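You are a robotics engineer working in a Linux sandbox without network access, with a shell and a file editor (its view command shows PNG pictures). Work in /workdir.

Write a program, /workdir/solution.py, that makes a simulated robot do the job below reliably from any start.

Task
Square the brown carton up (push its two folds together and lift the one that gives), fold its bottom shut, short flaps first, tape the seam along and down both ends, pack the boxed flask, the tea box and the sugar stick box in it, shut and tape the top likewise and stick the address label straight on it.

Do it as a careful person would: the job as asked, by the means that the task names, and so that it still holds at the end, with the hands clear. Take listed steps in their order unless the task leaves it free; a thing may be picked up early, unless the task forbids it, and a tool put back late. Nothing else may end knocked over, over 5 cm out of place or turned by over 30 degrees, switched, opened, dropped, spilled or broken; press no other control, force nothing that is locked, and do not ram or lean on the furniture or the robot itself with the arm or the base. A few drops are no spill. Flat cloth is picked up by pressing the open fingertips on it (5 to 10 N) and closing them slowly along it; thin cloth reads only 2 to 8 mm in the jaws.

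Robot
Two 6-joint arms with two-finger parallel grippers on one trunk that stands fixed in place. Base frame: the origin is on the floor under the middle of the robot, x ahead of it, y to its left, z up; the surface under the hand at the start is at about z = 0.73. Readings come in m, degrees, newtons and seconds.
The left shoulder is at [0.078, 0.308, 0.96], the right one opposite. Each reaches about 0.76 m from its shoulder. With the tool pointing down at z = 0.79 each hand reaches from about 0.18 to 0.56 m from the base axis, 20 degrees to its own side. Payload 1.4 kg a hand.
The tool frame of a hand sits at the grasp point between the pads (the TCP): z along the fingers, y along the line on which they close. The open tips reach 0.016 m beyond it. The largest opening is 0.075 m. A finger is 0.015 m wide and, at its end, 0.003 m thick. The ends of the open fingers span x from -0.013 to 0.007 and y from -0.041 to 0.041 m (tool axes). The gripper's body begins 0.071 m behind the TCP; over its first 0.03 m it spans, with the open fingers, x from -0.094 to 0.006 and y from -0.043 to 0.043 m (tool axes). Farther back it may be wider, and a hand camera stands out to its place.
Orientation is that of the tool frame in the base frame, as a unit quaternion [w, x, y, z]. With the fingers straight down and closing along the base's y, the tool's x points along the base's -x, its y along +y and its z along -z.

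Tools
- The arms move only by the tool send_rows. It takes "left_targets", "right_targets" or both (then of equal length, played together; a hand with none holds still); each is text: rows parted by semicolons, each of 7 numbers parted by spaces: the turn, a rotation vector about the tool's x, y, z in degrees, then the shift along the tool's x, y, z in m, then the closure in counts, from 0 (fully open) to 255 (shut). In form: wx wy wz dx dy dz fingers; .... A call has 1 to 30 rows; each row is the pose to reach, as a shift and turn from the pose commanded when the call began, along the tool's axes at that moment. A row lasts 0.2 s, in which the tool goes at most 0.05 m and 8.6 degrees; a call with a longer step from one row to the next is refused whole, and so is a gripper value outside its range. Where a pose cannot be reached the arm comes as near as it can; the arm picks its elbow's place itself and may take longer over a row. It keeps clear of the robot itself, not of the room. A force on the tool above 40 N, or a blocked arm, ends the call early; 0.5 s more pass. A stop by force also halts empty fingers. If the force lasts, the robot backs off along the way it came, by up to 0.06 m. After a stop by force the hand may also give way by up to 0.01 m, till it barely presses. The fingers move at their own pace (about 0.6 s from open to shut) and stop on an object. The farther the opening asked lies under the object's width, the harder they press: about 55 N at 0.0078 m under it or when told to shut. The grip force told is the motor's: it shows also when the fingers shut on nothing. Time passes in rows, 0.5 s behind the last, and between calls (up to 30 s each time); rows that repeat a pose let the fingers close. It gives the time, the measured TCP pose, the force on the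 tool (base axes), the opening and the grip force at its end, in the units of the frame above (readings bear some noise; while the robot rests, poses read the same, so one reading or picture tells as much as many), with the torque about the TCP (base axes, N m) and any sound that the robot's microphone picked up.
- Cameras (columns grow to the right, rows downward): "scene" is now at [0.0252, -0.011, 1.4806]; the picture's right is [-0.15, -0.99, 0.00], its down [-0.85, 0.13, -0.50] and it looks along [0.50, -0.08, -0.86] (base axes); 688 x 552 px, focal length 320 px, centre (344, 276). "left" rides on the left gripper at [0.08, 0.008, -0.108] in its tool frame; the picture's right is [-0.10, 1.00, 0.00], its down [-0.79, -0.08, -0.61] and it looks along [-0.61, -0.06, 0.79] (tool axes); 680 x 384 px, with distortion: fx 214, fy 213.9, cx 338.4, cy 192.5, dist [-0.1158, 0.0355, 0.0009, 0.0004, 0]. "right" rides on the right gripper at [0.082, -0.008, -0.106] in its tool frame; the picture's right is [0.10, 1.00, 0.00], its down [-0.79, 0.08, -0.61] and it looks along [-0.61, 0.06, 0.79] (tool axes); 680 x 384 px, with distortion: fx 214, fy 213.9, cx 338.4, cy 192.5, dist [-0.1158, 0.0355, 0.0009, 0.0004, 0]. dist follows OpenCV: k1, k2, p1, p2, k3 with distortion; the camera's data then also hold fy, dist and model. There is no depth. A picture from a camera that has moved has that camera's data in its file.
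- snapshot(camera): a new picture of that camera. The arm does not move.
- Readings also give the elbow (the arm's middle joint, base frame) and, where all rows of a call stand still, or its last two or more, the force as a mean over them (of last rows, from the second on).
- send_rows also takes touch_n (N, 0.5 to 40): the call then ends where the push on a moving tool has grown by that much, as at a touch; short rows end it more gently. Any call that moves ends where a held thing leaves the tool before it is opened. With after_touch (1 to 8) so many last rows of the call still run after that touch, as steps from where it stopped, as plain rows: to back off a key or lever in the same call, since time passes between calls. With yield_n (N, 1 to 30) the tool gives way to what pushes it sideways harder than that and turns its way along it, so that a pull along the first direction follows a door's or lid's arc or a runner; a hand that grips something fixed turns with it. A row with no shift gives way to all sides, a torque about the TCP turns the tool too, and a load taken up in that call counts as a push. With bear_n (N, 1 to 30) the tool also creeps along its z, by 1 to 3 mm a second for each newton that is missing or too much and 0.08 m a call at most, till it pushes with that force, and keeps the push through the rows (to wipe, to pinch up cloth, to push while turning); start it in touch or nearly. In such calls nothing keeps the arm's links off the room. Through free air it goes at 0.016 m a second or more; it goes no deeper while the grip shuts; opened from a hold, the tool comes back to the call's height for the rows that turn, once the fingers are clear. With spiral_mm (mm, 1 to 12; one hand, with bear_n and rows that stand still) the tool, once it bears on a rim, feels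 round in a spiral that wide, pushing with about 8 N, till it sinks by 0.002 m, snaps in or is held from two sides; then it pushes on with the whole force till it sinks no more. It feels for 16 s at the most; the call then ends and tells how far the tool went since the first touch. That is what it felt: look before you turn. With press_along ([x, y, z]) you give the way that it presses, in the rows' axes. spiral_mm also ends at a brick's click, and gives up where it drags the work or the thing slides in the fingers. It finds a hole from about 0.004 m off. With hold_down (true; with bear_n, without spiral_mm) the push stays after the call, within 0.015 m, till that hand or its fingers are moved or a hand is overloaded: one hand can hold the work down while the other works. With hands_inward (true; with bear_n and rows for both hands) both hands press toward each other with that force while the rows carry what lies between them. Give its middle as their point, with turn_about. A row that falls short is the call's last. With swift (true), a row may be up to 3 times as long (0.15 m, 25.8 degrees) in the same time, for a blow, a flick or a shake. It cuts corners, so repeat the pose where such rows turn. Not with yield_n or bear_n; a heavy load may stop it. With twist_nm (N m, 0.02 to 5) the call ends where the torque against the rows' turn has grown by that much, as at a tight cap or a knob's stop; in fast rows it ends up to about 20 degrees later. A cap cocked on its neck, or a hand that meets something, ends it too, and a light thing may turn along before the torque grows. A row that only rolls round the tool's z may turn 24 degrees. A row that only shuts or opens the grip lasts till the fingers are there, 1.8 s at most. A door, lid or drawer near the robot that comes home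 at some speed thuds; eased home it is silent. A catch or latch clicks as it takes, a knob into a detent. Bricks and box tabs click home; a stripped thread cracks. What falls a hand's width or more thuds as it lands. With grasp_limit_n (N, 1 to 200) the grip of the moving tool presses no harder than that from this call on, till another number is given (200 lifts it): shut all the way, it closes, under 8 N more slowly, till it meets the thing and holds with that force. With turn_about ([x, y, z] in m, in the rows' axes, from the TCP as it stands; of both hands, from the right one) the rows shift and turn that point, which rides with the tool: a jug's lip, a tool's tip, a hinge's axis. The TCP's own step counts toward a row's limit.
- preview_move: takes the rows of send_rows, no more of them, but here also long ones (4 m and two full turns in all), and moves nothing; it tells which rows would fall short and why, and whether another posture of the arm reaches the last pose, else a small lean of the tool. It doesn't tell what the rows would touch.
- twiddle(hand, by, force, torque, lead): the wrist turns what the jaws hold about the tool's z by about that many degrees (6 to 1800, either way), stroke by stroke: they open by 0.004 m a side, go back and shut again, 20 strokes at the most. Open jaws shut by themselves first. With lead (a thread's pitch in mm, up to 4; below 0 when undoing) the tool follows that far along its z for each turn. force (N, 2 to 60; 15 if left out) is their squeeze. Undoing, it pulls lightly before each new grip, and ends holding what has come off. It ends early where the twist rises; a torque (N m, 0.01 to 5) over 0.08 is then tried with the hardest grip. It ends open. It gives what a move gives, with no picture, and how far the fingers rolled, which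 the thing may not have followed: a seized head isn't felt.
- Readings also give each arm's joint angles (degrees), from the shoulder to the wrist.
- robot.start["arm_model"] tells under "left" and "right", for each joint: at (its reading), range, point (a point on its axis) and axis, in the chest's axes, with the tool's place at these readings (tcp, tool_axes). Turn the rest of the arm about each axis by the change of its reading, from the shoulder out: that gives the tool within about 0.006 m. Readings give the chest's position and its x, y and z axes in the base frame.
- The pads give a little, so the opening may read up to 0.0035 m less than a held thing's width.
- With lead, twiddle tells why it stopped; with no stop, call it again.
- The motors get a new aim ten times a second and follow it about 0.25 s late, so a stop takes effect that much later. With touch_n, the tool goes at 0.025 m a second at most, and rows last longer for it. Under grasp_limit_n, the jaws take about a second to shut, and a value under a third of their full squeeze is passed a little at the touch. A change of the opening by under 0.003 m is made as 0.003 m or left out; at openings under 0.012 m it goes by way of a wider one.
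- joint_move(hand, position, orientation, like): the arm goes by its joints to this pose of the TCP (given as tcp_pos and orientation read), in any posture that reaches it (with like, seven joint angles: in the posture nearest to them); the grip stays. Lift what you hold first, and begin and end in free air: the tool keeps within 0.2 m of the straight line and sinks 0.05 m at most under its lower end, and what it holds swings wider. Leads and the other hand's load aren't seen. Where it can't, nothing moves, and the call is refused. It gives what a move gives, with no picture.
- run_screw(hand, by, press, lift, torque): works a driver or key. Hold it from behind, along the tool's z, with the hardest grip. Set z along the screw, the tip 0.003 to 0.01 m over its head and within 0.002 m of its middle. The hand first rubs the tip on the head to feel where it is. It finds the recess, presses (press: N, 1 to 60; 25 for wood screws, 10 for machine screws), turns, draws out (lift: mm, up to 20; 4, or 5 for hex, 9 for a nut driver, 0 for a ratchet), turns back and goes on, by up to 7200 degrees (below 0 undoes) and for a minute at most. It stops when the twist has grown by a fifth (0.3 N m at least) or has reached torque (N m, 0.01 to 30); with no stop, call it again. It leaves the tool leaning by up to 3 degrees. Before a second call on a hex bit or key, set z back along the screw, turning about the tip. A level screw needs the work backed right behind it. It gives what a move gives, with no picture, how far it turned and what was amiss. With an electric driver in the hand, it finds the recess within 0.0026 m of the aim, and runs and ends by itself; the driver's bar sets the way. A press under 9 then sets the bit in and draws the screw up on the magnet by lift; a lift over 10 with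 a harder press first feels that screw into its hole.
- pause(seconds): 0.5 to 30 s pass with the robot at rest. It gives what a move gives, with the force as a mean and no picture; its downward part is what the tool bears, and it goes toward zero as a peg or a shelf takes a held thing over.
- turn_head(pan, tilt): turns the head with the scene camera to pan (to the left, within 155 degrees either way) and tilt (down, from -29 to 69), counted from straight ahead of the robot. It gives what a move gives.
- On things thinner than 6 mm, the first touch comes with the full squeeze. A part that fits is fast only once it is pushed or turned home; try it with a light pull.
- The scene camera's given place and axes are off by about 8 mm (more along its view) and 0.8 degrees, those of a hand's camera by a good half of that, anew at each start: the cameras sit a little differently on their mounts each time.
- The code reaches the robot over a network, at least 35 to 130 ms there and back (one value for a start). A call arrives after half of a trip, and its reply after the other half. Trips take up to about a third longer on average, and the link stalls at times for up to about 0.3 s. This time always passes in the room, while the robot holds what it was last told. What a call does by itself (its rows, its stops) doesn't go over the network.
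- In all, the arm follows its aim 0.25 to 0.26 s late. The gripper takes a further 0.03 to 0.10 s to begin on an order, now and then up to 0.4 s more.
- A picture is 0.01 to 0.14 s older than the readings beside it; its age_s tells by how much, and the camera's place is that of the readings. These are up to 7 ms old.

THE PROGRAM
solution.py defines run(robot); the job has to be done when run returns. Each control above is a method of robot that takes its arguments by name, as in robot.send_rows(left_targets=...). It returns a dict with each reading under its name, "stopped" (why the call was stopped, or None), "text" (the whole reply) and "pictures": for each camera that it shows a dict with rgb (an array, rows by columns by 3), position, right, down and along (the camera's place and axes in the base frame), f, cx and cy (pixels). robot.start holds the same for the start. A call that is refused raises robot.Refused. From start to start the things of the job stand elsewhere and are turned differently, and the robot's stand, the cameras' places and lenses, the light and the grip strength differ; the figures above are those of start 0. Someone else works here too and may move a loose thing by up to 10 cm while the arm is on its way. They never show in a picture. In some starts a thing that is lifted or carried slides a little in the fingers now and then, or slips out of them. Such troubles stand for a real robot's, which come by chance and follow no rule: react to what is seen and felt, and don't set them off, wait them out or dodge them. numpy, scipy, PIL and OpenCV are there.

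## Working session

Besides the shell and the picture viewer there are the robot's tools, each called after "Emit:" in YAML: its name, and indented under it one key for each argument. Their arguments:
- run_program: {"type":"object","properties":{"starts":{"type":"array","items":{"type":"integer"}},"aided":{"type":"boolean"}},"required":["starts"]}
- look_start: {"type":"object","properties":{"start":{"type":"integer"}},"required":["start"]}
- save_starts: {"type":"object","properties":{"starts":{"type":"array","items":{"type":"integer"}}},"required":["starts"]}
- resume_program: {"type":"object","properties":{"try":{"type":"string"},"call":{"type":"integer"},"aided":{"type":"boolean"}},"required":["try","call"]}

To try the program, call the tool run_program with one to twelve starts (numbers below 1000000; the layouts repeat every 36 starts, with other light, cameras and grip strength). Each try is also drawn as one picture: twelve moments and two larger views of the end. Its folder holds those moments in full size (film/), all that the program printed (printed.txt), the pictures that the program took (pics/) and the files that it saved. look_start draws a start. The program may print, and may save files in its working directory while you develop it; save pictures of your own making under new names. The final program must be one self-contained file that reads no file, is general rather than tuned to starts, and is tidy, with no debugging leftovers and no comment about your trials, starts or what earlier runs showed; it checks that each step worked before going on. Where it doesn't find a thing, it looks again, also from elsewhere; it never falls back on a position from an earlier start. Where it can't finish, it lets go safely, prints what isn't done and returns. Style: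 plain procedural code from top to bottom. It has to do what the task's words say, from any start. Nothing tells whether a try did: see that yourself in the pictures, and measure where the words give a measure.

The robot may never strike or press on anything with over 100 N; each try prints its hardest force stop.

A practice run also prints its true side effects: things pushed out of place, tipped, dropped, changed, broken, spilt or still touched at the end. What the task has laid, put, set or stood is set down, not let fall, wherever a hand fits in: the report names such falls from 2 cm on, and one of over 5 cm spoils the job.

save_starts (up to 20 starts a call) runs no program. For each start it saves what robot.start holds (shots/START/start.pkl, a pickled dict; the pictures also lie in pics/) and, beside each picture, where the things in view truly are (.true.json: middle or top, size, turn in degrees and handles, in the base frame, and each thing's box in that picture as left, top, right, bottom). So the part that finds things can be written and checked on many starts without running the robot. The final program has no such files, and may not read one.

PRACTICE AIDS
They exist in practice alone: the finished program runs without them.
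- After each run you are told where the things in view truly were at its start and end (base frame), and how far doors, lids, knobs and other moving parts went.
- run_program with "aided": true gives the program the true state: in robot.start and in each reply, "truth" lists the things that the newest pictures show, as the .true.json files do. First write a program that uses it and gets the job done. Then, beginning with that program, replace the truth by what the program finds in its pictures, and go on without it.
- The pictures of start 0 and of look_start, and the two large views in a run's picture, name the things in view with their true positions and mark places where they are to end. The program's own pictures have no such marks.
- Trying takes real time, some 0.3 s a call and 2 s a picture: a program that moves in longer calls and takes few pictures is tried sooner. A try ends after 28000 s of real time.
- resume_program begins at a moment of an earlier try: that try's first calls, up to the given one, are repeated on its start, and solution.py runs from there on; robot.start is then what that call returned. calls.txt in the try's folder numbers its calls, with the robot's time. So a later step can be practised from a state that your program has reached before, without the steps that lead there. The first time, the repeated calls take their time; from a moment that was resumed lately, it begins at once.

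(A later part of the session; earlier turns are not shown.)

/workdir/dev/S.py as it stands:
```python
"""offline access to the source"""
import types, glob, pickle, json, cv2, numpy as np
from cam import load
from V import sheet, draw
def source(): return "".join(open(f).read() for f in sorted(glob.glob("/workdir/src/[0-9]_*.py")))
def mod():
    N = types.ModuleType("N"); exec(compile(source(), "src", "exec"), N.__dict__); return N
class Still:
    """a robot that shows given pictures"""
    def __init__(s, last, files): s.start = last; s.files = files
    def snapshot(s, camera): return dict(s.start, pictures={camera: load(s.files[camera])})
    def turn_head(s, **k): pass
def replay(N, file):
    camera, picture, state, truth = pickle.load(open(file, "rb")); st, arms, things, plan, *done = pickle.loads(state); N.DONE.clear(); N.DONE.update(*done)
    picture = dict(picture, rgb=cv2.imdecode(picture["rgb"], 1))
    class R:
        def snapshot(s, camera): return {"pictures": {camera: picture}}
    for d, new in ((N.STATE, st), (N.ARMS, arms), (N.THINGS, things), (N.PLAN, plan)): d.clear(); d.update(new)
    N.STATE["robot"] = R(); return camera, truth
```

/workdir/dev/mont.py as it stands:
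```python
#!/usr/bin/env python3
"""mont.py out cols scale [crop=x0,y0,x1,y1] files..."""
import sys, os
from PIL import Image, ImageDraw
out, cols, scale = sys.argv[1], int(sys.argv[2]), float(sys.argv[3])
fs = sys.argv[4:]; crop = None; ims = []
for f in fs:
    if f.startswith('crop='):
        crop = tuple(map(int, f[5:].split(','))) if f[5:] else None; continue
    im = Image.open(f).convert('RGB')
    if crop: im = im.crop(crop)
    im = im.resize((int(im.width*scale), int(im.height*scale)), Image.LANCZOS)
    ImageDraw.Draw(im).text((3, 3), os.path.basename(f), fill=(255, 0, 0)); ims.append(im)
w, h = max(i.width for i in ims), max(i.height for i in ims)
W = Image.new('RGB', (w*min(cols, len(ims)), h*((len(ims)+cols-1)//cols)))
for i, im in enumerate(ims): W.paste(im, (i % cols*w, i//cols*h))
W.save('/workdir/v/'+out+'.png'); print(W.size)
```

```bash
cd /workdir/dev; export OMP_NUM_THREADS=1 OPENBLAS_NUM_THREADS=1; python3 tp.py 099_start22:504,635 099_start5:435,568 099_start22:228 099_start4:246; cat tp.py; grep -n "run_strip" ../runs/099_start22/log.txt | sed -n '1,200p' | awk -F: '$2+0>=470 && $2+0<=495' | cut -c1-200; grep "run_strip" ../runs/099_start5/log.txt | awk '($1>=408 && $1<=425) || ($1>=478 && $1<=490)' | cut -c1-200
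```

```text
"""tp.py RUN:CALL,.. : enlarged carton crops from saved looks"""
from S import *
import sys
N=mod(); ims=[]
for arg in sys.argv[1:]:
    run,_,ks=arg.partition(":")
    for k in ks.split(","):
        cam,T=replay(N,f"/workdir/runs/{run}/dbg/look_{int(k):03d}.pkl"); v=N.look(cam); box=N.on_rim(N.STATE["form"],N.THINGS["carton"])
        r=70 if cam=="scene" else 130
        u=np.clip(N.project(v,box[0]-.02*N.Z-(cam!="scene")*.1235*N.heading(box[1]+90)).astype(int),r,np.array(v["rgb"].shape[1::-1])-r)
        im=cv2.resize(v["rgb"][u[1]-r:u[1]+r,u[0]-r:u[0]+r],(350,350),interpolation=cv2.INTER_CUBIC); cv2.putText(im,run[4:]+":"+k,(3,14),0,.45,(255,255,0)); ims.append(im)
while len(ims)%4: ims.append(ims[0]*0)
cv2.imwrite("/workdir/v/a.png",np.vstack([np.hstack(ims[i:i+4]) for i in range(0,len(ims),4)])[...,::-1])
498:470 914s run_strip:1512 |L e[1,1,-6] r0 F[-1,0,13] o43.7 |R[549,-188,1035] e[-11,4,-12] r4 F[-3,1,-1] o21.8 | gun=[563,-200,991,-34,90]  rip 
499:471 914s run_strip:1512 |L e[1,1,-6] r0 F[1,-1,13] o43.7 |R[554,-191,1035] e[-11,4,-12] r4 F[-2,1,-1] o21.8 | gun=[568,-203,991,-32,90]  
500:472 915s run_strip:1512 |L e[1,1,-6] r0 F[0,0,14] o43.7 |R[559,-195,1035] e[-11,4,-12] r4 F[-2,1,-1] o21.8 | gun=[573,-207,991,-32,90]  
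501:473 916s run_strip:1512 |L e[1,1,-6] r0 F[1,-1,14] o43.7 |R[565,-198,1035] e[-11,3,-12] r4 F[-3,1,-2] o21.8 | gun=[578,-210,991,-31,90]  
502:474 917s run_strip:1512 |L e[1,1,-6] r0 F[0,-1,14] o43.7 |R[570,-200,1035] e[-11,4,-12] r4 F[-4,1,-1] o21.8 | gun=[584,-212,991,-31,90]  rip 
503:475 918s run_strip:1512 |L e[1,2,-6] r0 F[1,-1,13] o43.7 |R[576,-203,1035] e[-10,5,-12] r4 F[-3,0,-2] o21.8 | gun=[589,-215,991,-32,90]  
504:476 918s run_strip:1512 |L e[1,2,-6] r0 F[-1,-1,13] o43.7 |R[581,-207,1035] e[-10,4,-12] r4 F[-2,1,-2] o21.8 | gun=[595,-219,991,-32,90]  
505:477 919s run_strip:1512 |L e[1,2,-6] r0 F[-1,0,13] o43.7 |R[587,-209,1035] e[-9,4,-12] r5 F[-3,1,-1] o21.8 | gun=[600,-221,991,-32,90]  rip 
506:478 920s run_strip:1512 |L e[1,2,-6] r0 F[0,0,14] o43.7 |R[591,-213,1035] e[-10,4,-12] r4 F[-4,1,-2] o21.8 | gun=[605,-224,991,-32,90]  
507:479 923s run_strip:1516 |L e[1,2,-6] r0 F[0,0,13] o43.7 |R[516,-172,1036] e[-8,1,-11] r4 F[-2,0,-1] o21.8 | gun=[531,-188,991,-34,90]  rip,rip 
508:480 924s run_strip:1517 |L e[1,2,-6] r0 F[0,0,13] o43.7 |R[475,-148,1036] e[-9,1,-11] r4 F[3,-1,2] o21.8 | gun=[491,-165,993,-33,90]  rip 
509:481 928s run_strip:1519 |L[440,35,908] e[-2,-1,-1] r0 F[-1,0,-1] o0.0 |R e[-9,1,-11] r4 F[0,0,2] o21.8 |  
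510:482 930s run_strip:1521 |R[412,-111,1036] e[-7,1,-8] r4 F[5,0,2] o21.8 | gun=[435,-131,996,-28,90]  rip 
511:483 932s run_strip:1521 |R[343,-72,1027] e[-6,2,-6] r2 F[2,-2,1] o21.8 | gun=[374,-96,994,-28,90]  rip 
512:484 934s run_strip:1521 |R[277,-38,1004] e[-11,3,-12] r5 F[-1,0,-1] o21.8 | gun=[310,-64,975,-29,89]  rip 
513:485 937s run_strip:1522 |L[483,-111,860] e[1,1,6] r1 F[1,-1,0] o0.0 |R e[-19,-6,-46] r10 F[-1,-1,-4] o21.8 | gun=[299,-75,940,-37,82]  
514:486 939s run_strip:1523 |L[481,-105,850] e[-1,7,5] r1 F[-4,2,18] o0.0 |R e[-19,-6,-46] r10 F[0,1,-4] o21.8 |  
515:487 941s run_strip:1528 |L e[-2,5,5] r1 F[-1,1,16] o0.0 |R[255,-29,975] e[6,-10,1] r3 F[-4,1,-2] o21.8 | gun=[288,-55,952,-30,90]  rip 
516:488 942s run_strip:1529 |L e[-2,5,5] r1 F[-2,3,17] o0.0 |R[258,-28,992] e[7,-12,1] r4 F[-2,1,-6] o21.8 | gun=[290,-54,969,-30,90]  
517:489 945s run_strip:1530 |L e[-2,5,5] r1 F[-1,2,17] o0.0 |R[279,-29,982] e[26,-16,44] r13 F[-2,0,6] o21.8 | gun=[314,-59,968,-30,97]  rip,rip 
518:490 948s run_strip:1531 |L e[-3,5,5] r1 F[0,2,17] o0.0 |R[331,-60,1021] e[27,-12,52] r15 F[-8,-2,-2] o21.8 | gun=[359,-85,991,-27,96]  rip 
519:491 950s run_strip:1532 |L e[-3,5,5] r1 F[-2,3,17] o0.0 |R[272,-52,999] e[-2,0,0] r1 F[1,0,-5] o21.8 | gun=[296,-77,960,-35,88]  rip 
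520:492 952s run_strip:1533 |L e[-3,5,5] r1 F[-2,3,17] o0.0 |R[303,-63,1076] e[-3,1,1] r1 F[-3,0,-8] o21.8 | gun=[319,-84,1033,-40,87]  
521:493 956s run_strip:1535 |L[441,33,907] e[0,-3,-2] r1 F[4,-3,0] o0.0 |R e[-3,1,1] r1 F[-1,-1,-4] o21.8 |  
408 759s run_strip:1512 |L e[1,-1,-7] r1 F[0,-1,13] o44.6 |R[617,-178,1037] e[-7,5,-10] r4 F[-5,1,-2] o21.9 | gun=[631,-186,991,-46,89]  
409 759s run_strip:1512 |L e[1,-1,-7] r1 F[-1,0,14] o44.6 |R[623,-180,1037] e[-7,5,-10] r4 F[-9,1,-3] o21.9 | gun=[637,-189,991,-46,89]  
410 762s run_strip:1516 |L e[1,-1,-7] r1 F[0,0,13] o44.6 |R[551,-143,1037] e[-7,3,-10] r4 F[-4,-1,-2] o21.9 | gun=[567,-155,991,-41,89]  rip,rip 
411 764s run_strip:1517 |L e[1,-1,-7] r1 F[0,-1,13] o44.6 |R[511,-120,1038] e[-6,3,-9] r4 F[-1,-2,1] o21.9 | gun=[529,-133,993,-36,89]  rip 
412 768s run_strip:1519 |L[471,63,905] e[-2,1,-3] r1 F[-1,0,0] o0.0 |R e[-6,3,-9] r4 F[1,-1,1] o21.9 |  
413 770s run_strip:1521 |R[444,-82,1038] e[-8,5,-6] r5 F[2,-1,2] o21.9 | gun=[468,-99,997,-31,89]  rip 
414 772s run_strip:1521 |R[377,-46,1030] e[-6,3,-3] r4 F[2,0,2] o21.9 | gun=[408,-67,995,-28,90]  rip 
415 773s run_strip:1521 |R[309,-14,999] e[-11,3,-17] r7 F[0,0,-1] o21.9 | gun=[344,-37,969,-31,87]  rip 
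416 776s run_strip:1522 |L[517,-84,858] e[1,2,3] r1 F[2,-1,0] o0.0 |R e[-19,-5,-46] r12 F[1,0,-3] o21.9 | gun=[334,-47,939,-39,81]  
417 778s run_strip:1523 |L[513,-81,848] e[-2,5,3] r1 F[1,-1,17] o0.0 |R e[-19,-5,-46] r12 F[1,2,-4] o21.9 |  
418 781s run_strip:1528 |L e[-2,5,3] r1 F[-1,1,18] o0.0 |R[303,-5,996] e[20,-13,22] r9 F[-2,0,-2] o21.9 | gun=[340,-31,977,-32,92]  
419 782s run_strip:1529 |L e[-2,5,3] r1 F[-1,0,17] o0.0 |R[306,-10,1007] e[22,-20,16] r9 F[0,0,-5] o21.9 | gun=[342,-37,988,-33,91]  
420 784s run_strip:1530 |L e[-2,5,3] r1 F[-1,0,17] o0.0 |R[316,2,987] e[29,-12,48] r13 F[-1,0,2] o21.9 | gun=[354,-25,970,-30,96]  
421 787s run_strip:1531 |L e[-3,4,3] r1 F[0,0,17] o0.0 |R[361,-30,1022] e[26,-5,54] r14 F[-7,0,0] o21.9 | gun=[393,-51,991,-27,95]  
422 789s run_strip:1532 |L e[-3,4,3] r1 F[-1,2,18] o0.0 |R[306,-25,1008] e[0,4,10] r1 F[1,0,-6] o21.9 | gun=[334,-47,970,-34,88]  
423 792s run_strip:1533 |L e[-3,4,3] r1 F[-1,2,17] o0.0 |R[334,-41,1087] e[-2,2,13] r1 F[-4,-1,-7] o21.9 | gun=[354,-58,1044,-37,88]  
424 795s run_strip:1535 |L[475,62,906] e[2,0,-2] r1 F[3,-2,0] o0.0 |R e[-2,2,13] r1 F[-1,-1,-4] o21.9 |  
478 879s run_strip:1519 |L[473,62,903] e[-1,1,-5] r1 F[2,-1,0] o0.0 |R e[-10,3,-10] r4 F[2,-1,1] o21.9 |  
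479 881s run_strip:1521 |R[443,-86,1037] e[-10,3,-7] r4 F[3,-1,2] o21.9 | gun=[468,-100,996,-29,90]  rip 
480 883s run_strip:1521 |R[374,-48,1029] e[-9,2,-4] r3 F[3,0,2] o21.9 | gun=[407,-67,995,-28,90]  rip 
481 885s run_strip:1521 |R[303,-22,984] e[-18,-5,-32] r8 F[-1,0,-3] o21.9 | gun=[337,-43,953,-34,84]  rip 
482 888s run_strip:1522 |L[518,-84,859] e[1,2,4] r1 F[3,0,2] o0.0 |R e[-23,-7,-46] r11 F[-1,0,-4] o21.9 | gun=[332,-47,939,-39,82]  
483 890s run_strip:1523 |L[514,-80,848] e[-2,5,3] r1 F[2,-1,17] o0.0 |R e[-23,-7,-46] r11 F[0,0,-3] o21.9 |  
484 892s run_strip:1528 |L e[-2,5,3] r1 F[1,-1,17] o0.0 |R[292,7,982] e[4,-8,8] r3 F[-4,2,-6] o21.9 | gun=[329,-15,959,-30,90]  
485 893s run_strip:1529 |L e[-2,5,3] r1 F[1,0,18] o0.0 |R[301,-9,1000] e[16,-19,9] r7 F[0,-1,-6] o21.9 | gun=[338,-34,979,-33,90]  
486 895s run_strip:1530 |L e[-2,5,3] r1 F[1,-2,18] o0.0 |R[314,-3,987] e[26,-18,48] r13 F[0,0,3] o21.9 | gun=[353,-29,970,-30,97]  rip 
487 898s run_strip:1531 |L e[-3,4,3] r1 F[-1,1,17] o0.0 |R[361,-32,1022] e[22,-9,54] r15 F[-7,-1,-2] o21.9 | gun=[393,-51,991,-27,96]  
488 900s run_strip:1532 |L e[-3,4,3] r1 F[-3,2,17] o0.0 |R[305,-28,1001] e[-3,-1,3] r1 F[-1,0,-5] o21.9 | gun=[334,-48,962,-36,87]  
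489 902s run_strip:1533 |L e[-3,4,3] r1 F[-1,2,16] o0.0 |R[335,-37,1080] e[-5,1,6] r2 F[-2,0,-6] o21.9 | gun=[356,-53,1037,-38,88]  
490 906s run_strip:1535 |L[473,61,905] e[-1,-1,-3] r0 F[-1,-1,-1] o0.0 |R e[-5,1,6] r2 F[-1,-1,-5] o21.9 |  
```

View /workdir/v/a.png

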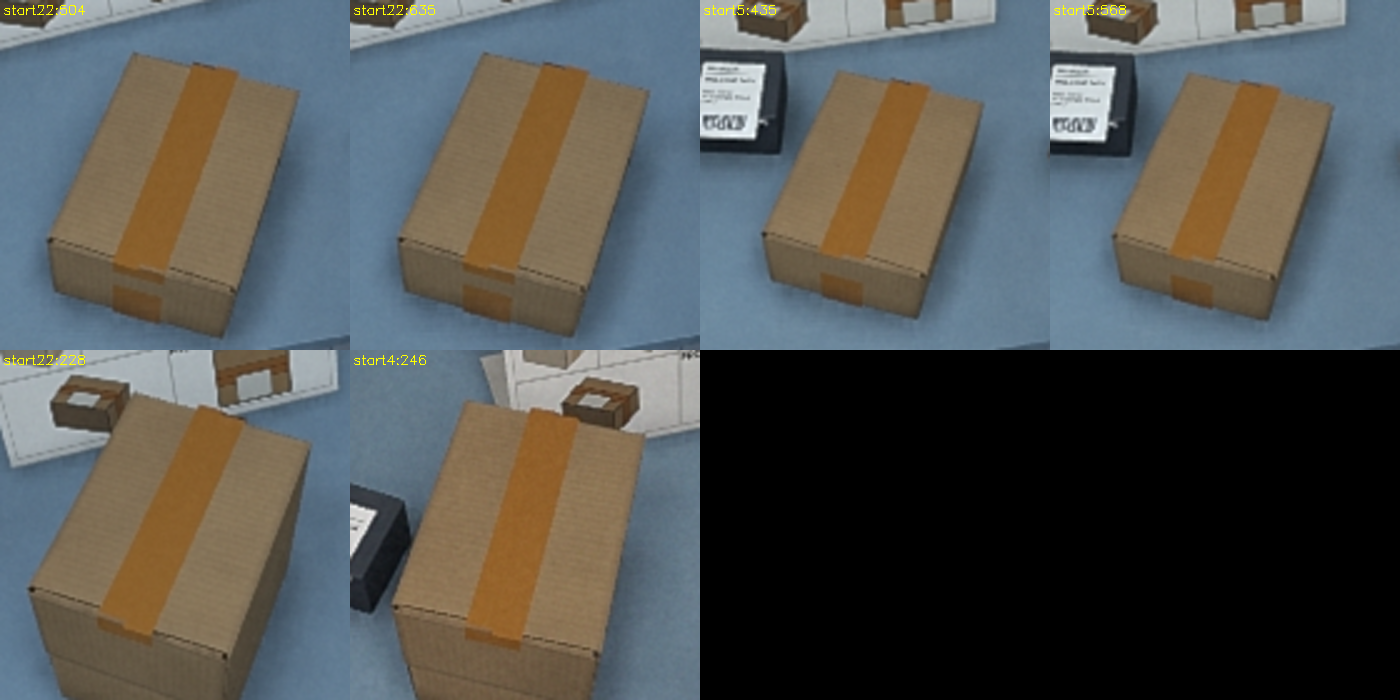

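```bash
cd /workdir; for s in 22 5 19 7 4; do echo "# $s"; grep -h "snap\|BARE" runs/099_start$s/log.txt | sed 's/|.*|//' | cut -c1-120; done; grep -n "^1[45][0-9][0-9]" /dev/null; sed -n '1474,1536p' runs/099_start22/solution.py 2>/dev/null | head -0; ls runs/099_start22 | head -20
```

```text
# 22
190 381s mount_edge:1503  gun=[544,-131,1076,-33,90]  snap,rip 
215 420s run_strip:1532  gun=[312,3,1044,-26,91]  snap 
228 447s   BARE 20
230 452s   BARE 0
280 532s run_strip:1531  gun=[344,0,1018,-29,91]  snap 
294 560s   BARE 0
296 565s   BARE 0
495 964s put_down:974T  gun=[424,-506,837,66,3]  snap 
504 978s   BARE 20
506 982s   BARE 0
531 1024s mount_edge:1503  gun=[538,-198,992,18,95]  snap,rip 
561 1079s put_down:974T  gun=[425,-507,833,66,4]  snap 
570 1092s   BARE 22
572 1097s   BARE 0
635 1206s   BARE 22
637 1211s   BARE 0
# 5
221 405s run_strip:1531  gun=[352,34,1019,-28,90]  snap 
235 434s   BARE 0
237 439s   BARE 0
426 803s put_down:974T  gun=[443,-478,833,66,1]  snap 
435 815s   BARE 40
437 820s   BARE 0
458 855s start_strip:1479  gun=[665,-210,935,-10,91]  snap,rip 
492 914s put_down:974T  gun=[443,-484,835,66,2]  snap 
501 927s   BARE 38
503 932s   BARE 0
528 973s mount_edge:1503  gun=[566,-163,991,-11,91]  snap,rip 
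554 1012s run_strip:1531  gun=[395,-47,991,-19,99]  snap 
568 1041s   BARE 38
570 1046s   BARE 0
# 19
224 448s mount_edge:1503  gun=[527,-155,1076,-25,90]  snap,rip 
249 488s run_strip:1531  gun=[312,-50,1019,-17,93]  snap 
263 517s   BARE 0
265 522s   BARE 0
412 828s mount_edge:1503  gun=[543,-180,992,6,93]  snap,rip 
437 866s run_strip:1530  gun=[298,-42,909,-26,91]  rip,snap,rip 
438 869s run_strip:1531  gun=[340,-55,936,-19,94]  snap 
452 898s   BARE 0
454 903s   BARE 0
# 7
195 387s run_strip:1531  C=[433,-146,866,-29,90] gun=[343,16,1019,-26,92]  snap 
209 415s   BARE 0
211 420s   BARE 0
360 723s start_strip:1488  gun=[591,-286,880,-175,85] ft=74  snap STOP stopped in row 4 (left hand): the arm was blocked
# 4
234 449s run_strip:1533  gun=[299,-50,1115,-21,90]  snap 
246 473s   BARE 12
248 478s   BARE 0
273 526s mount_edge:1503  gun=[522,-140,1076,-22,90]  snap,rip 
299 564s run_strip:1531  in=[452,-106,911,-22,0] gun=[308,-41,1018,-21,91]  snap 
313 592s   BARE 0
315 597s   BARE 0
calls.txt
dbg
film
film.png
log.txt
pics
printed.txt
solution.py
```

```bash
cd /workdir; grep -h "run_strip:15[23]" runs/099_start19/log.txt runs/099_start7/log.txt | sed 's/|L[^|]*|/|/' | cut -c1-170; grep -h "run_strip:15[23]" runs/099_start4/log.txt runs/099_start22/log.txt | awk '$1<300' | sed 's/|L[^|]*|/|/' | cut -c1-170 | grep -v ":152[23]\|:1535\|:1533"
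```

```text
240 469s run_strip:1521 |R[398,-93,1119] e[-8,2,-7] r3 F[2,0,3] o21.9 | gun=[420,-104,1081,-21,90]  rip 
241 471s run_strip:1521 |R[325,-66,1111] e[-7,-1,-3] r2 F[0,0,0] o21.9 | gun=[355,-80,1078,-20,91]  rip 
242 473s run_strip:1521 |R[265,-37,1098] e[-3,2,-1] r2 F[3,1,5] o21.9 | gun=[300,-54,1070,-20,91]  rip 
243 475s run_strip:1522 |R e[-3,2,-1] r2 F[1,0,4] o21.9 |  
244 478s run_strip:1523 |R e[-3,3,-1] r2 F[0,0,3] o21.9 |  
245 479s run_strip:1526 |R[235,-39,1051] e[-14,-4,-40] r8 F[0,-1,-4] o21.9 | gun=[268,-58,1020,-27,84]  
246 481s run_strip:1528 |R[236,-20,1054] e[4,-9,-2] r3 F[-4,1,-2] o21.9 | gun=[269,-37,1028,-23,90]  rip 
247 482s run_strip:1529 |R[236,-20,1066] e[5,-7,-7] r3 F[-2,2,-6] o21.9 | gun=[269,-38,1039,-24,89]  rip 
248 484s run_strip:1530 |R[235,-23,1014] e[4,-10,-6] r3 F[-4,1,-3] o21.9 | gun=[269,-40,989,-24,89]  rip 
249 488s run_strip:1531 |R[288,-39,1058] e[0,-3,8] r4 F[-8,2,-7] o21.9 | gun=[312,-50,1019,-17,93]  snap 
250 490s run_strip:1532 |R[258,-38,1075] e[-3,-1,-5] r1 F[0,-1,-6] o21.9 | gun=[283,-52,1034,-21,91]  
251 492s run_strip:1533 |R[288,-51,1155] e[-4,-1,-2] r1 F[-1,0,-6] o21.9 | gun=[305,-63,1110,-20,91]  
252 496s run_strip:1535 |R e[-3,-1,-1] r1 F[-1,0,-5] o21.9 |  
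429 850s run_strip:1521 |R[417,-106,1040] e[-7,4,-4] r2 F[4,-1,5] o21.9 | gun=[441,-119,997,-17,93]  rip 
430 852s run_strip:1521 |R[348,-73,1031] e[-5,1,-1] r2 F[0,0,2] o21.9 | gun=[380,-91,994,-19,93]  rip 
431 854s run_strip:1521 |R[286,-40,1017] e[-4,2,1] r2 F[2,1,3] o21.9 | gun=[324,-62,986,-21,93]  rip 
432 857s run_strip:1522 |R e[-4,2,1] r2 F[0,0,2] o21.9 |  
433 859s run_strip:1523 |R e[-4,2,1] r2 F[0,1,3] o21.9 |  
434 860s run_strip:1526 |R[258,-40,972] e[-15,-4,-37] r7 F[1,-1,-4] o21.9 | gun=[294,-63,938,-28,86]  
435 862s run_strip:1528 |R[262,-19,976] e[5,-9,2] r3 F[-4,3,-4] o21.9 | gun=[298,-40,947,-25,92]  rip 
436 864s run_strip:1529 |R[261,-21,988] e[5,-9,-3] r3 F[-3,2,-7] o21.9 | gun=[297,-42,959,-25,91]  
437 866s run_strip:1530 |R[261,-21,937] e[5,-10,-2] r3 F[-3,0,0] o21.9 | gun=[298,-42,909,-26,91]  rip,snap,rip 
438 869s run_strip:1531 |R[314,-42,978] e[3,-3,10] r4 F[-6,2,-6] o21.9 | gun=[340,-55,936,-19,94]  snap 
439 871s run_strip:1532 |R[283,-36,998] e[-2,1,0] r1 F[0,-1,-6] o21.9 | gun=[310,-54,953,-21,93]  
440 873s run_strip:1533 |R[310,-55,1076] e[-2,1,2] r1 F[-1,0,-6] o21.9 | gun=[329,-69,1027,-16,93]  
441 878s run_strip:1535 |R e[-2,1,2] r1 F[-1,0,-5] o21.9 |  
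186 369s run_strip:1521 |R[424,-30,1125] e[-4,2,-1] r2 F[3,1,4] o21.8 | gun=[446,-47,1081,-27,90]  rip 
187 371s run_strip:1521 |R[355,8,1115] e[-2,2,1] r1 F[2,0,4] o21.8 | gun=[385,-14,1078,-28,91]  rip 
188 373s run_strip:1521 |R[292,41,1101] e[-3,3,3] r2 F[3,2,4] o21.8 | gun=[326,18,1071,-27,91]  rip 
189 376s run_strip:1522 |R e[-4,3,3] r2 F[0,0,3] o21.8 |  
190 378s run_strip:1523 |R e[-4,3,3] r2 F[1,0,2] o21.8 |  
191 378s run_strip:1526 |R[268,50,1080] e[-11,4,-11] r4 F[0,0,-2] o21.8 | gun=[301,27,1049,-28,89]  
192 380s run_strip:1528 |R[262,57,1060] e[4,-4,5] r3 F[-3,3,-4] o21.8 | gun=[293,34,1033,-29,90]  rip 
193 382s run_strip:1529 |R[264,59,1072] e[5,-4,-1] r2 F[-4,0,-6] o21.8 | gun=[295,36,1044,-29,90]  
194 384s run_strip:1530 |R[264,58,1024] e[5,-6,3] r2 F[-4,3,-3] o21.8 | gun=[296,35,995,-29,90]  rip 
195 387s run_strip:1531 |R[320,33,1061] e[7,-2,11] r4 F[-6,3,-2] o21.8 | C=[433,-146,866,-29,90] gun=[343,16,1019,-26,92]  snap 
196 389s run_strip:1532 |R[289,42,1083] e[0,1,3] r1 F[0,0,-6] o21.8 | gun=[313,23,1038,-28,90]  
197 391s run_strip:1533 |R[315,25,1157] e[-3,1,1] r1 F[0,0,-3] o21.8 | gun=[331,10,1108,-26,91]  
198 395s run_strip:1535 |R e[-2,0,1] r1 F[-1,-1,-5] o21.8 |  
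223 427s run_strip:1521 |R[394,-68,1121] e[-7,2,-5] r4 F[3,1,3] o21.9 | gun=[416,-84,1081,-24,89]  rip,rip 
224 429s run_strip:1521 |R[322,-39,1111] e[-6,2,-3] r3 F[2,0,3] o21.9 | gun=[353,-58,1078,-22,89]  rip 
225 430s run_strip:1521 |R[257,-13,1098] e[-5,3,-1] r2 F[0,1,1] o21.9 | gun=[292,-34,1071,-22,89]  rip 
228 436s run_strip:1526 |R[232,-9,1066] e[-13,1,-25] r7 F[1,-1,-2] o21.9 | gun=[267,-31,1039,-25,85]  
229 438s run_strip:1528 |R[228,4,1064] e[4,-3,8] r2 F[-5,1,-4] o21.9 | gun=[263,-16,1041,-22,90]  rip 
230 439s run_strip:1529 |R[240,-12,1083] e[18,-15,10] r8 F[0,-1,-5] o21.9 | gun=[275,-35,1063,-27,89]  
231 442s run_strip:1530 |R[254,-4,1068] e[28,-15,47] r13 F[0,-1,4] o21.9 | gun=[291,-27,1053,-25,95]  rip 
232 445s run_strip:1531 |R[305,-27,1106] e[24,-10,56] r14 F[-9,-1,1] o21.9 | in=[449,-96,911,-23,0] gun=[335,-44,1075,-18,96] kt=5 ft=-4  rip 
233 447s run_strip:1532 |R[251,-23,1085] e[-1,-1,5] r1 F[1,0,-5] o21.9 | in=[447,-100,911,-23,0] gun=[278,-43,1046,-25,89] kt=2 ft=-1  
289 545s run_strip:1521 |R[394,-75,1120] e[-9,0,-6] r3 F[1,-1,3] o21.9 | gun=[416,-91,1081,-23,90]  rip 
290 547s run_strip:1521 |R[323,-44,1110] e[-7,0,-4] r2 F[1,-1,3] o21.9 | gun=[352,-64,1078,-22,90]  rip 
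291 549s run_strip:1521 |R[259,-18,1096] e[-5,-1,-3] r2 F[1,0,2] o21.9 | gun=[294,-40,1070,-21,90]  rip 
294 555s run_strip:1526 |R[243,-12,1090] e[-4,-1,-1] r1 F[1,0,0] o21.9 | gun=[279,-34,1066,-21,90]  
295 556s run_strip:1526 |R[224,-12,1059] e[-13,-3,-31] r7 F[1,-1,-2] o21.9 | gun=[258,-35,1033,-27,85]  
296 558s run_strip:1528 |R[231,2,1059] e[3,-6,3] r2 F[-5,1,-3] o21.9 | gun=[264,-18,1035,-23,90]  rip 
297 559s run_strip:1529 |R[230,-1,1072] e[4,-6,-1] r2 F[-4,3,-5] o21.9 | gun=[263,-21,1048,-23,90]  
298 561s run_strip:1530 |R[229,-4,1022] e[4,-7,1] r1 F[-5,2,-5] o21.8 | gun=[264,-22,998,-22,90]  rip 
299 564s run_strip:1531 |R[284,-25,1057] e[2,-3,6] r3 F[-6,2,-5] o21.9 | in=[452,-106,911,-22,0] gun=[308,-41,1018,-21,91]  snap 
206 401s run_strip:1521 |R[426,-44,1115] e[-6,1,-11] r3 F[-2,-1,1] o21.8 | gun=[444,-66,1081,-28,90]  rip,rip 
207 403s run_strip:1521 |R[358,-3,1106] e[-6,2,-8] r2 F[1,1,2] o21.8 | gun=[382,-29,1078,-28,90]  rip 
208 405s run_strip:1521 |R[295,31,1093] e[-8,3,-6] r2 F[0,1,2] o21.8 | gun=[322,5,1070,-27,91]  rip 
211 412s run_strip:1528 |R[271,37,1057] e[8,-11,1] r4 F[-4,6,-3] o21.8 | gun=[295,11,1037,-30,91]  rip 
212 413s run_strip:1529 |R[277,41,1075] e[11,-13,2] r5 F[-3,0,-4] o21.8 | gun=[302,14,1056,-31,91]  
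213 415s run_strip:1530 |R[294,34,1064] e[26,-23,43] r13 F[0,3,4] o21.8 | gun=[321,4,1052,-31,96]  rip 
214 418s run_strip:1531 |R[349,5,1100] e[29,-20,50] r15 F[-4,-1,-1] o21.8 | gun=[372,-20,1074,-24,99]  rip 
215 420s run_strip:1532 |R[291,26,1079] e[-2,0,-1] r1 F[0,-1,-5] o21.8 | gun=[312,3,1044,-26,91]  snap 
271 514s run_strip:1521 |R[425,-46,1120] e[-9,2,-6] r3 F[2,0,4] o21.8 | gun=[445,-68,1081,-30,90]  rip,rip 
272 516s run_strip:1521 |R[358,-6,1110] e[-7,3,-4] r2 F[1,0,2] o21.8 | gun=[384,-32,1078,-29,90]  rip 
273 517s run_strip:1521 |R[296,27,1096] e[-7,1,-3] r2 F[0,0,3] o21.8 | gun=[327,-1,1070,-29,90]  rip 
276 523s run_strip:1526 |R[272,34,1056] e[-14,1,-35] r7 F[1,0,-4] o21.8 | gun=[302,6,1028,-34,84]  
277 525s run_strip:1528 |R[273,45,1056] e[4,-11,1] r3 F[-4,-2,-7] o21.8 | gun=[301,18,1033,-31,90]  rip 
278 526s run_strip:1529 |R[274,46,1067] e[4,-10,-6] r3 F[-5,0,-8] o21.8 | gun=[301,18,1044,-32,89]  
279 529s run_strip:1530 |R[274,47,1020] e[4,-10,-1] r3 F[-2,2,-2] o21.8 | gun=[303,19,997,-31,89]  rip 
280 532s run_strip:1531 |R[325,22,1056] e[2,-4,6] r3 F[-6,3,-5] o21.8 | gun=[344,0,1018,-29,91]  snap 
281 534s run_strip:1532 |R[293,30,1078] e[-4,0,-2] r1 F[-1,-1,-6] o21.8 | gun=[315,5,1040,-31,90]  
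```

```bash
cd /workdir; for s in 22 5 19 7 4; do echo "# $s"; grep -h "pick_up:96[0-9] |R\|start_strip:1474T\|start_strip:1475\|start_strip:1479\|run_strip:1517\|put_down:974T |L e" runs/099_start$s/log.txt | grep -o "^[0-9]* \|[a-z_]*:[0-9]*T\?\|gun=[^ ]*\| r[0-9]* F" | tr '\n' ' ' | sed 's/\([0-9]*  pick_up\)/\n\1/g; s/start_strip://g; s/run_strip://g; s/ F//g;  s/  */ /g' | cut -c1-330; echo; done
```

```text
# 22

120 pick_up:964 r1 gun=[527,-542,822,15,2] 183 1474T r3 r0 gun=[659,-192,1030,91,91] 184 1475 r3 r1 gun=[648,-189,1002,146,90] 186 1479 r0 r1 gun=[633,-183,1011,46,91] 204 1517 r0 r4 gun=[503,-101,1077,-31,90] 249 1474T r2 r0 gun=[663,-196,1031,103,90] 250 1475 r2 r1 gun=[652,-190,1001,150,90] 252 1479 r2 r0 gun=[637,-182,1012,-
645 pick_up:964 r1 gun=[434,-489,825,67,0] 

# 5

130 pick_up:964 r1 gun=[565,-619,821,-4,2] 192 1474T r2 r1 gun=[663,-162,1031,168,90] 193 1475 r2 r3 gun=[642,-168,976,-156,88] 195 1479 r2 r2 gun=[646,-155,996,-122,88] 210 1517 r2 r4 gun=[510,-72,1077,-38,89] 390 1474T r2 r0 gun=[685,-228,949,87,91] 391 1475 r2 r2 gun=[670,-222,909,149,90] 393 1479 r0 r1 gun=[664,-210,936,12,9

# 19

156 pick_up:964 r1 gun=[519,-664,819,2,2] 218 1474T r2 r0 gun=[652,-201,1032,147,90] 219 1475 r2 r1 gun=[640,-200,1005,159,90] 221 1479 r1 r1 gun=[624,-194,1015,25,91] 238 1517 r1 r4 gun=[482,-132,1077,-25,90] 406 1474T r2 r0 gun=[661,-234,948,80,94] 407 1475 r2 r1 gun=[649,-231,919,93,93] 409 1479 r1 r1 gun=[638,-226,929,43,94]
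462 pick_up:964 r1 gun=[428,-480,826,67,1] 

# 7

106 pick_up:964 r1 gun=[634,-557,822,21,2] 169 1474T r3 r1 gun=[657,-171,1021,150,90] 170 1475 r3 r1 gun=[645,-164,994,164,90] 172 1479 r3 r0 gun=[634,-157,1006,50,91] 184 1517 r3 r2 gun=[502,-82,1078,-31,90] 356 1474T r3 r0 gun=[612,-283,941,111,91] 357 1475 r3 r1 gun=[600,-276,915,135,90] 

# 4

139 pick_up:964 r1 gun=[558,-655,820,-6,2] 201 1474T r2 r1 gun=[643,-181,1026,142,90] 202 1475 r2 r1 gun=[634,-179,995,162,90] 204 1479 r2 r1 gun=[619,-172,1016,3,91] 221 1517 r2 r3 gun=[478,-111,1077,-31,89] 267 1474T r2 r0 gun=[645,-188,1028,133,90] 268 1475 r2 r1 gun=[634,-184,997,159,90] 270 1479 r2 r1 gun=[616,-179,1014,9,9
```

```bash
cd /workdir; grep -h "gun=" runs/099_start22/log.txt | awk '($1>=450 && $1<=462) || ($1>=494 && $1<=531) || ($1>=561 && $1<=594)' | sed 's/|L[^|]*|/|/' | cut -c1-190; grep -h "gun=" runs/099_start19/log.txt | awk '($1>=398 && $1<=407)' | sed 's/|L[^|]*|/|/' | cut -c1-190
```

```text
455 890s pick_up:964 |R[416,-550,822] e[2,3,-9] r1 F[-1,-1,-6] o21.8 | gun=[424,-503,824,67,0]  
458 898s start_strip:1474T |R[638,-243,993] e[-3,2,1] r1 F[4,-1,-3] o21.8 | gun=[650,-255,946,112,91]  
459 899s start_strip:1475 |R[628,-239,966] e[0,-1,-6] r1 F[-3,0,-5] o21.8 | gun=[640,-251,919,127,91]  
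461 903s start_strip:1479 |R[611,-228,976] e[1,1,3] r1 F[1,-2,-5] o21.8 | gun=[628,-243,931,11,91]  rip 
462 905s start_strip:1481 |R[606,-225,1014] e[-1,2,6] r1 F[6,-3,-5] o21.8 | gun=[624,-241,969,0,92]  rip 
495 964s put_down:974T |R[416,-553,832] e[2,2,1] r1 F[5,-6,-5] o21.8 | gun=[424,-506,837,66,3]  snap 
497 966s put_down:978 |R[415,-557,771] e[0,-2,0] r0 F[1,-1,-3] o21.8 | gun=[425,-509,776,65,4]  
498 967s put_down:982 |R[413,-560,755] e[-1,-5,3] r1 F[2,-3,2] o21.8 | gun=[424,-510,762,65,4]  
499 969s put_down:986 |R[413,-559,755] e[-1,-4,-1] r1 F[0,0,0] o46.8 | gun=[424,-512,759,65,0]  
522 1006s pick_up:964 |R[412,-557,823] e[-2,4,-8] r1 F[-2,3,-5] o21.8 | gun=[420,-508,825,68,4]  
525 1014s start_strip:1474T |R[639,-244,992] e[-2,2,0] r0 F[-8,2,-6] o21.8 | gun=[652,-254,945,68,96]  
526 1015s start_strip:1475 |R[627,-238,966] e[-1,0,-7] r1 F[3,-1,-4] o21.8 | gun=[640,-250,918,74,95]  
528 1019s start_strip:1479 |R[611,-229,975] e[1,-1,3] r0 F[2,-2,-5] o21.8 | gun=[629,-243,931,47,96]  rip 
529 1021s start_strip:1481 |R[608,-226,1013] e[1,0,5] r1 F[7,-3,-5] o21.8 | gun=[626,-241,968,35,96]  rip 
530 1022s mount_edge:1498 |R[572,-201,1031] e[-25,22,1] r11 F[3,-1,-2] o21.8 | gun=[582,-208,983,106,96]  
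531 1024s mount_edge:1503 |R[523,-185,1036] e[-8,3,-11] r4 F[2,-1,0] o21.8 | gun=[538,-198,992,18,95]  snap,rip 
561 1079s put_down:974T |R[415,-555,832] e[1,-1,1] r1 F[3,-4,-4] o21.8 | gun=[425,-507,833,66,4]  snap 
563 1080s put_down:978 |R[413,-555,771] e[-2,0,0] r0 F[0,0,-2] o21.8 | gun=[424,-506,773,65,4]  
564 1082s put_down:982 |R[415,-553,756] e[1,2,4] r1 F[-2,2,1] o21.8 | gun=[426,-504,761,65,1]  
588 1120s pick_up:964 |R[418,-551,825] e[0,4,-6] r1 F[0,1,-5] o21.8 | gun=[425,-502,808,68,8]  
591 1129s start_strip:1474T |R[638,-247,989] e[-2,-1,-4] r1 F[0,-1,-3] o21.8 | gun=[660,-243,942,69,99]  
592 1130s start_strip:1475 |R[627,-240,966] e[-1,-2,-6] r1 F[8,-3,-4] o21.8 | gun=[648,-236,918,69,99]  
594 1134s start_strip:1479 |R[611,-229,974] e[1,-1,2] r1 F[4,-3,-5] o21.8 | gun=[637,-229,929,54,100]  
403 809s pick_up:964 |R[421,-529,823] e[-1,4,-8] r1 F[0,0,-5] o21.9 | gun=[428,-480,826,67,0]  
406 818s start_strip:1474T |R[647,-231,995] e[-2,2,2] r0 F[-8,3,-6] o21.9 | gun=[661,-234,948,80,94]  
407 819s start_strip:1475 |R[636,-227,967] e[-1,0,-5] r1 F[3,-1,-4] o21.9 | gun=[649,-231,919,93,93]  
```

```bash
cd /workdir; ls runs/063*/pics runs/064*/pics | head -60; ls runs/099_start7/dbg | grep -i "start_strip"; ls runs/099_start22/dbg | sed -n '1,400p' | grep -i "glance\|pick_up" | tail -30
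```

```text
runs/063_start22/pics:
212_scene.json
212_scene.png
213_scene.json
213_scene.png
216_right.json
216_right.png
218_right.json
218_right.png
220_right.json
220_right.png
223_right.json
223_right.png
225_right.json
225_right.png
227_scene.json
227_scene.png
230_scene.json
230_scene.png

runs/064_start22/pics:
212_scene.json
212_scene.png
213_scene.json
213_scene.png
215_left.json
215_left.png
218_left.json
218_left.png
225_left.json
225_left.png
228_left.json
228_left.png
230_left.json
230_left.png
232_scene.json
232_scene.png
235_scene.json
235_scene.png
359_scene_start_strip_1478.jpg
361_scene_start_strip_1488.jpg
038_scene_pick_up.jpg
047_left_pick_up.jpg
049_scene_pick_up.jpg
055_scene_pick_up.jpg
063_left_pick_up.jpg
068_scene_pick_up.jpg
116_right_pick_up.jpg
121_scene_pick_up.jpg
176_right_pick_up.jpg
181_scene_pick_up.jpg
242_right_pick_up.jpg
247_scene_pick_up.jpg
328_left_pick_up.jpg
330_scene_pick_up.jpg
336_scene_pick_up_964.jpg
344_left_pick_up.jpg
346_scene_pick_up.jpg
352_scene_pick_up.jpg
366_left_pick_up.jpg
371_scene_pick_up.jpg
385_left_pick_up.jpg
390_scene_pick_up.jpg
451_right_pick_up.jpg
456_scene_pick_up.jpg
518_right_pick_up.jpg
523_scene_pick_up.jpg
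584_right_pick_up.jpg
589_scene_pick_up.jpg
641_right_pick_up.jpg
646_scene_pick_up.jpg
```

```bash
cd /workdir/dev; python3 mont.py a 2 1.0 ../runs/063_start22/pics/216_right.png ../runs/064_start22/pics/213_scene.png ../runs/099_start22/dbg/584_right_pick_up.jpg ../runs/099_start22/dbg/589_scene_pick_up.jpg
```

```text
(1376, 1104)
```

View /workdir/v/a.png

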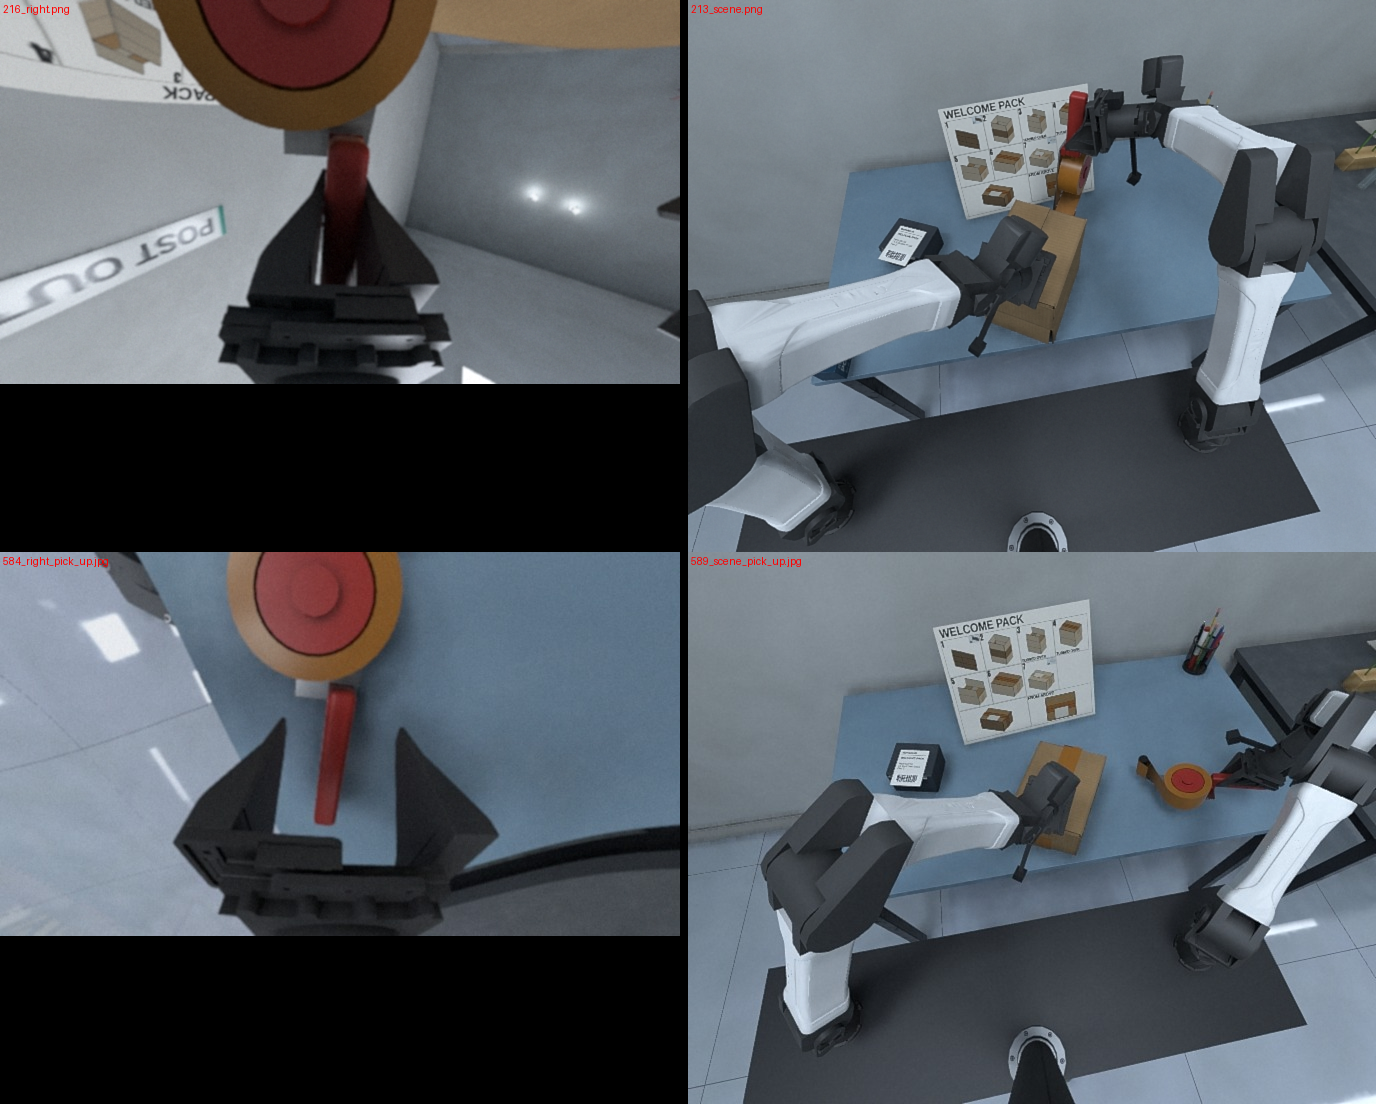

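```bash
cd /workdir; for s in 22 5 19 7; do echo "# $s"; awk '/pack the flask/{p=1} /shut and tape the top/{p=0} p' runs/099_start$s/log.txt | grep " pack:" | grep -v "pack:[0-9]*T\|carton pack" | sed 's/|L\[[^]]*\]//; s/ F\[[^]]*\]//; s/ [0-9]*s pack//' | cut -c1-150 | tail -14; done
```

```text
# 22
360:1665  e[0,0,-2] r1 o60.2 | flask=[464,-8,764,126,0]  
361:1670  e[-1,0,-1] r0 o39.5 |  
375:1655  e[-2,0,-3] r1 o51.2 | tea=[404,-23,962,125,2]  
376:1658  e[5,-1,7] r1 o51.2 | tea=[398,-34,836,125,14]  
377:1659  e[1,-3,6] r1 o51.2 | tea=[409,-27,781,125,14] ft=-1  
378:1661  e[2,-1,4] r1 o51.2 | tea=[409,-25,771,125,14]  
379:1665  e[3,3,-4] r0 o58.2 | tea=[411,-26,758,122,0]  
380:1670  e[0,-1,-1] r0 o40.3 |  
394:1655  e[2,2,-4] r1 o44.2 | sugar=[439,-58,950,127,1]  
395:1658  e[-3,-2,6] r1 o44.2 | sugar=[395,-94,826,127,19]  
396:1659  e[5,-5,12] r2 o44.2 | sugar=[400,-99,777,127,20]  
397:1661  e[3,-10,17] r3 o44.2 | sugar=[402,-102,773,127,20]  
398:1665  e[-4,-2,0] r0 o51.2 | tea=[407,-16,758,124,0] sugar=[400,-105,755,128,0]  
399:1670  e[-3,-2,0] r1 o40.0 |  
# 5
282:1665  e[-2,1,-3] r1 o60.3 | flask=[464,-33,764,-55,0]  
283:1670  e[-3,-1,7] r1 o39.3 |  
297:1655  e[0,-1,-3] r1 o51.0 | tea=[412,-55,953,-55,3]  
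298:1658  e[1,0,7] r1 o51.0 | tea=[403,-62,828,-55,15]  
299:1659  e[-4,-5,8] r1 o51.0 | tea=[413,-57,774,-56,15]  
300:1661  e[-2,-2,10] r1 o51.0 | tea=[413,-57,768,-56,14]  
301:1665  e[-1,3,-2] r0 o58.0 | tea=[414,-57,758,-57,0]  
302:1670  e[1,0,6] r1 o40.4 |  
327:1655  e[0,1,-6] r1 o44.3 | sugar=[439,-90,948,-54,2]  
328:1658  e[0,-1,10] r1 o44.3 | sugar=[401,-120,830,-55,19]  
329:1659  e[5,-5,16] r2 o44.3 | sugar=[406,-124,782,-55,19]  
330:1661  e[5,-7,21] r3 o44.3 | tea=[418,-54,758,-55,0] sugar=[407,-127,778,-55,19]  
331:1665  e[-2,-1,1] r0 o51.3 | tea=[415,-50,758,-55,0] sugar=[403,-130,755,-55,0]  
332:1670  e[1,-1,11] r2 o39.4 |  
# 19
309:1665  e[-2,1,-6] r0 o60.2 | flask=[440,1,764,122,0] in=[379,-11,738,123,0]  
310:1670  e[0,0,1] r0 o39.1 |  
324:1655  e[0,1,1] r0 o50.9 | tea=[381,-15,959,123,1]  
325:1658  e[3,-1,5] r1 o50.9 | tea=[372,-22,829,124,15] ft=-1  
326:1659  e[-3,-3,1] r0 o50.9 | tea=[382,-15,770,123,14]  
327:1661  e[-1,-2,4] r1 o50.9 | tea=[382,-14,764,123,14]  
328:1665  e[0,4,-8] r1 o58.0 | tea=[384,-14,758,120,0]  
329:1670  e[1,0,-8] r1 o39.9 |  
343:1655  e[0,0,0] r0 o44.5 | sugar=[409,-57,951,-57,3]  
344:1658  e[0,1,3] r1 o44.5 | sugar=[369,-83,821,-56,19]  
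345:1659  e[7,-5,11] r2 o44.3 | sugar=[375,-90,773,-55,19]  
346:1661  e[7,-7,17] r3 o44.5 |  
347:1665  e[-3,2,-7] r0 o51.3 | tea=[383,-6,758,123,0] sugar=[372,-95,755,-58,0]  
348:1670  e[2,0,-5] r0 o39.3 |  
# 7
259:1665  e[0,2,-5] r1 o60.3 | flask=[417,2,764,122,0]  
260:1670  e[2,3,-5] r1 o39.2 |  
274:1655  e[1,0,0] r0 o51.1 | tea=[355,-11,959,122,3]  
275:1658  e[6,-1,8] r2 o51.1 | tea=[346,-23,833,123,16]  
276:1659  e[-1,-3,5] r1 o51.1 | flask=[415,-2,764,120,0] tea=[355,-15,774,122,16]  
277:1661  e[-1,-1,5] r0 o51.1 | tea=[354,-14,766,122,15]  
278:1665  e[0,4,-4] r1 o57.7 | tea=[354,-14,758,120,0]  
279:1670  e[-2,-2,-6] r0 o40.0 |  
293:1655  e[-1,0,4] r0 o44.0 | sugar=[375,-53,959,-60,1]  
294:1658  e[-1,2,-1] r1 o44.0 | sugar=[332,-77,818,-61,19]  
295:1659  e[5,-4,10] r2 o44.0 | sugar=[337,-86,773,-60,19]  
296:1661  e[7,-8,14] r3 o44.0 | sugar=[340,-90,768,-60,19]  
297:1665  e[-3,1,-8] r1 o51.1 | tea=[352,-1,758,119,0] sugar=[337,-93,755,-61,0]  
298:1670  e[1,2,-8] r1 o39.6 |  
```

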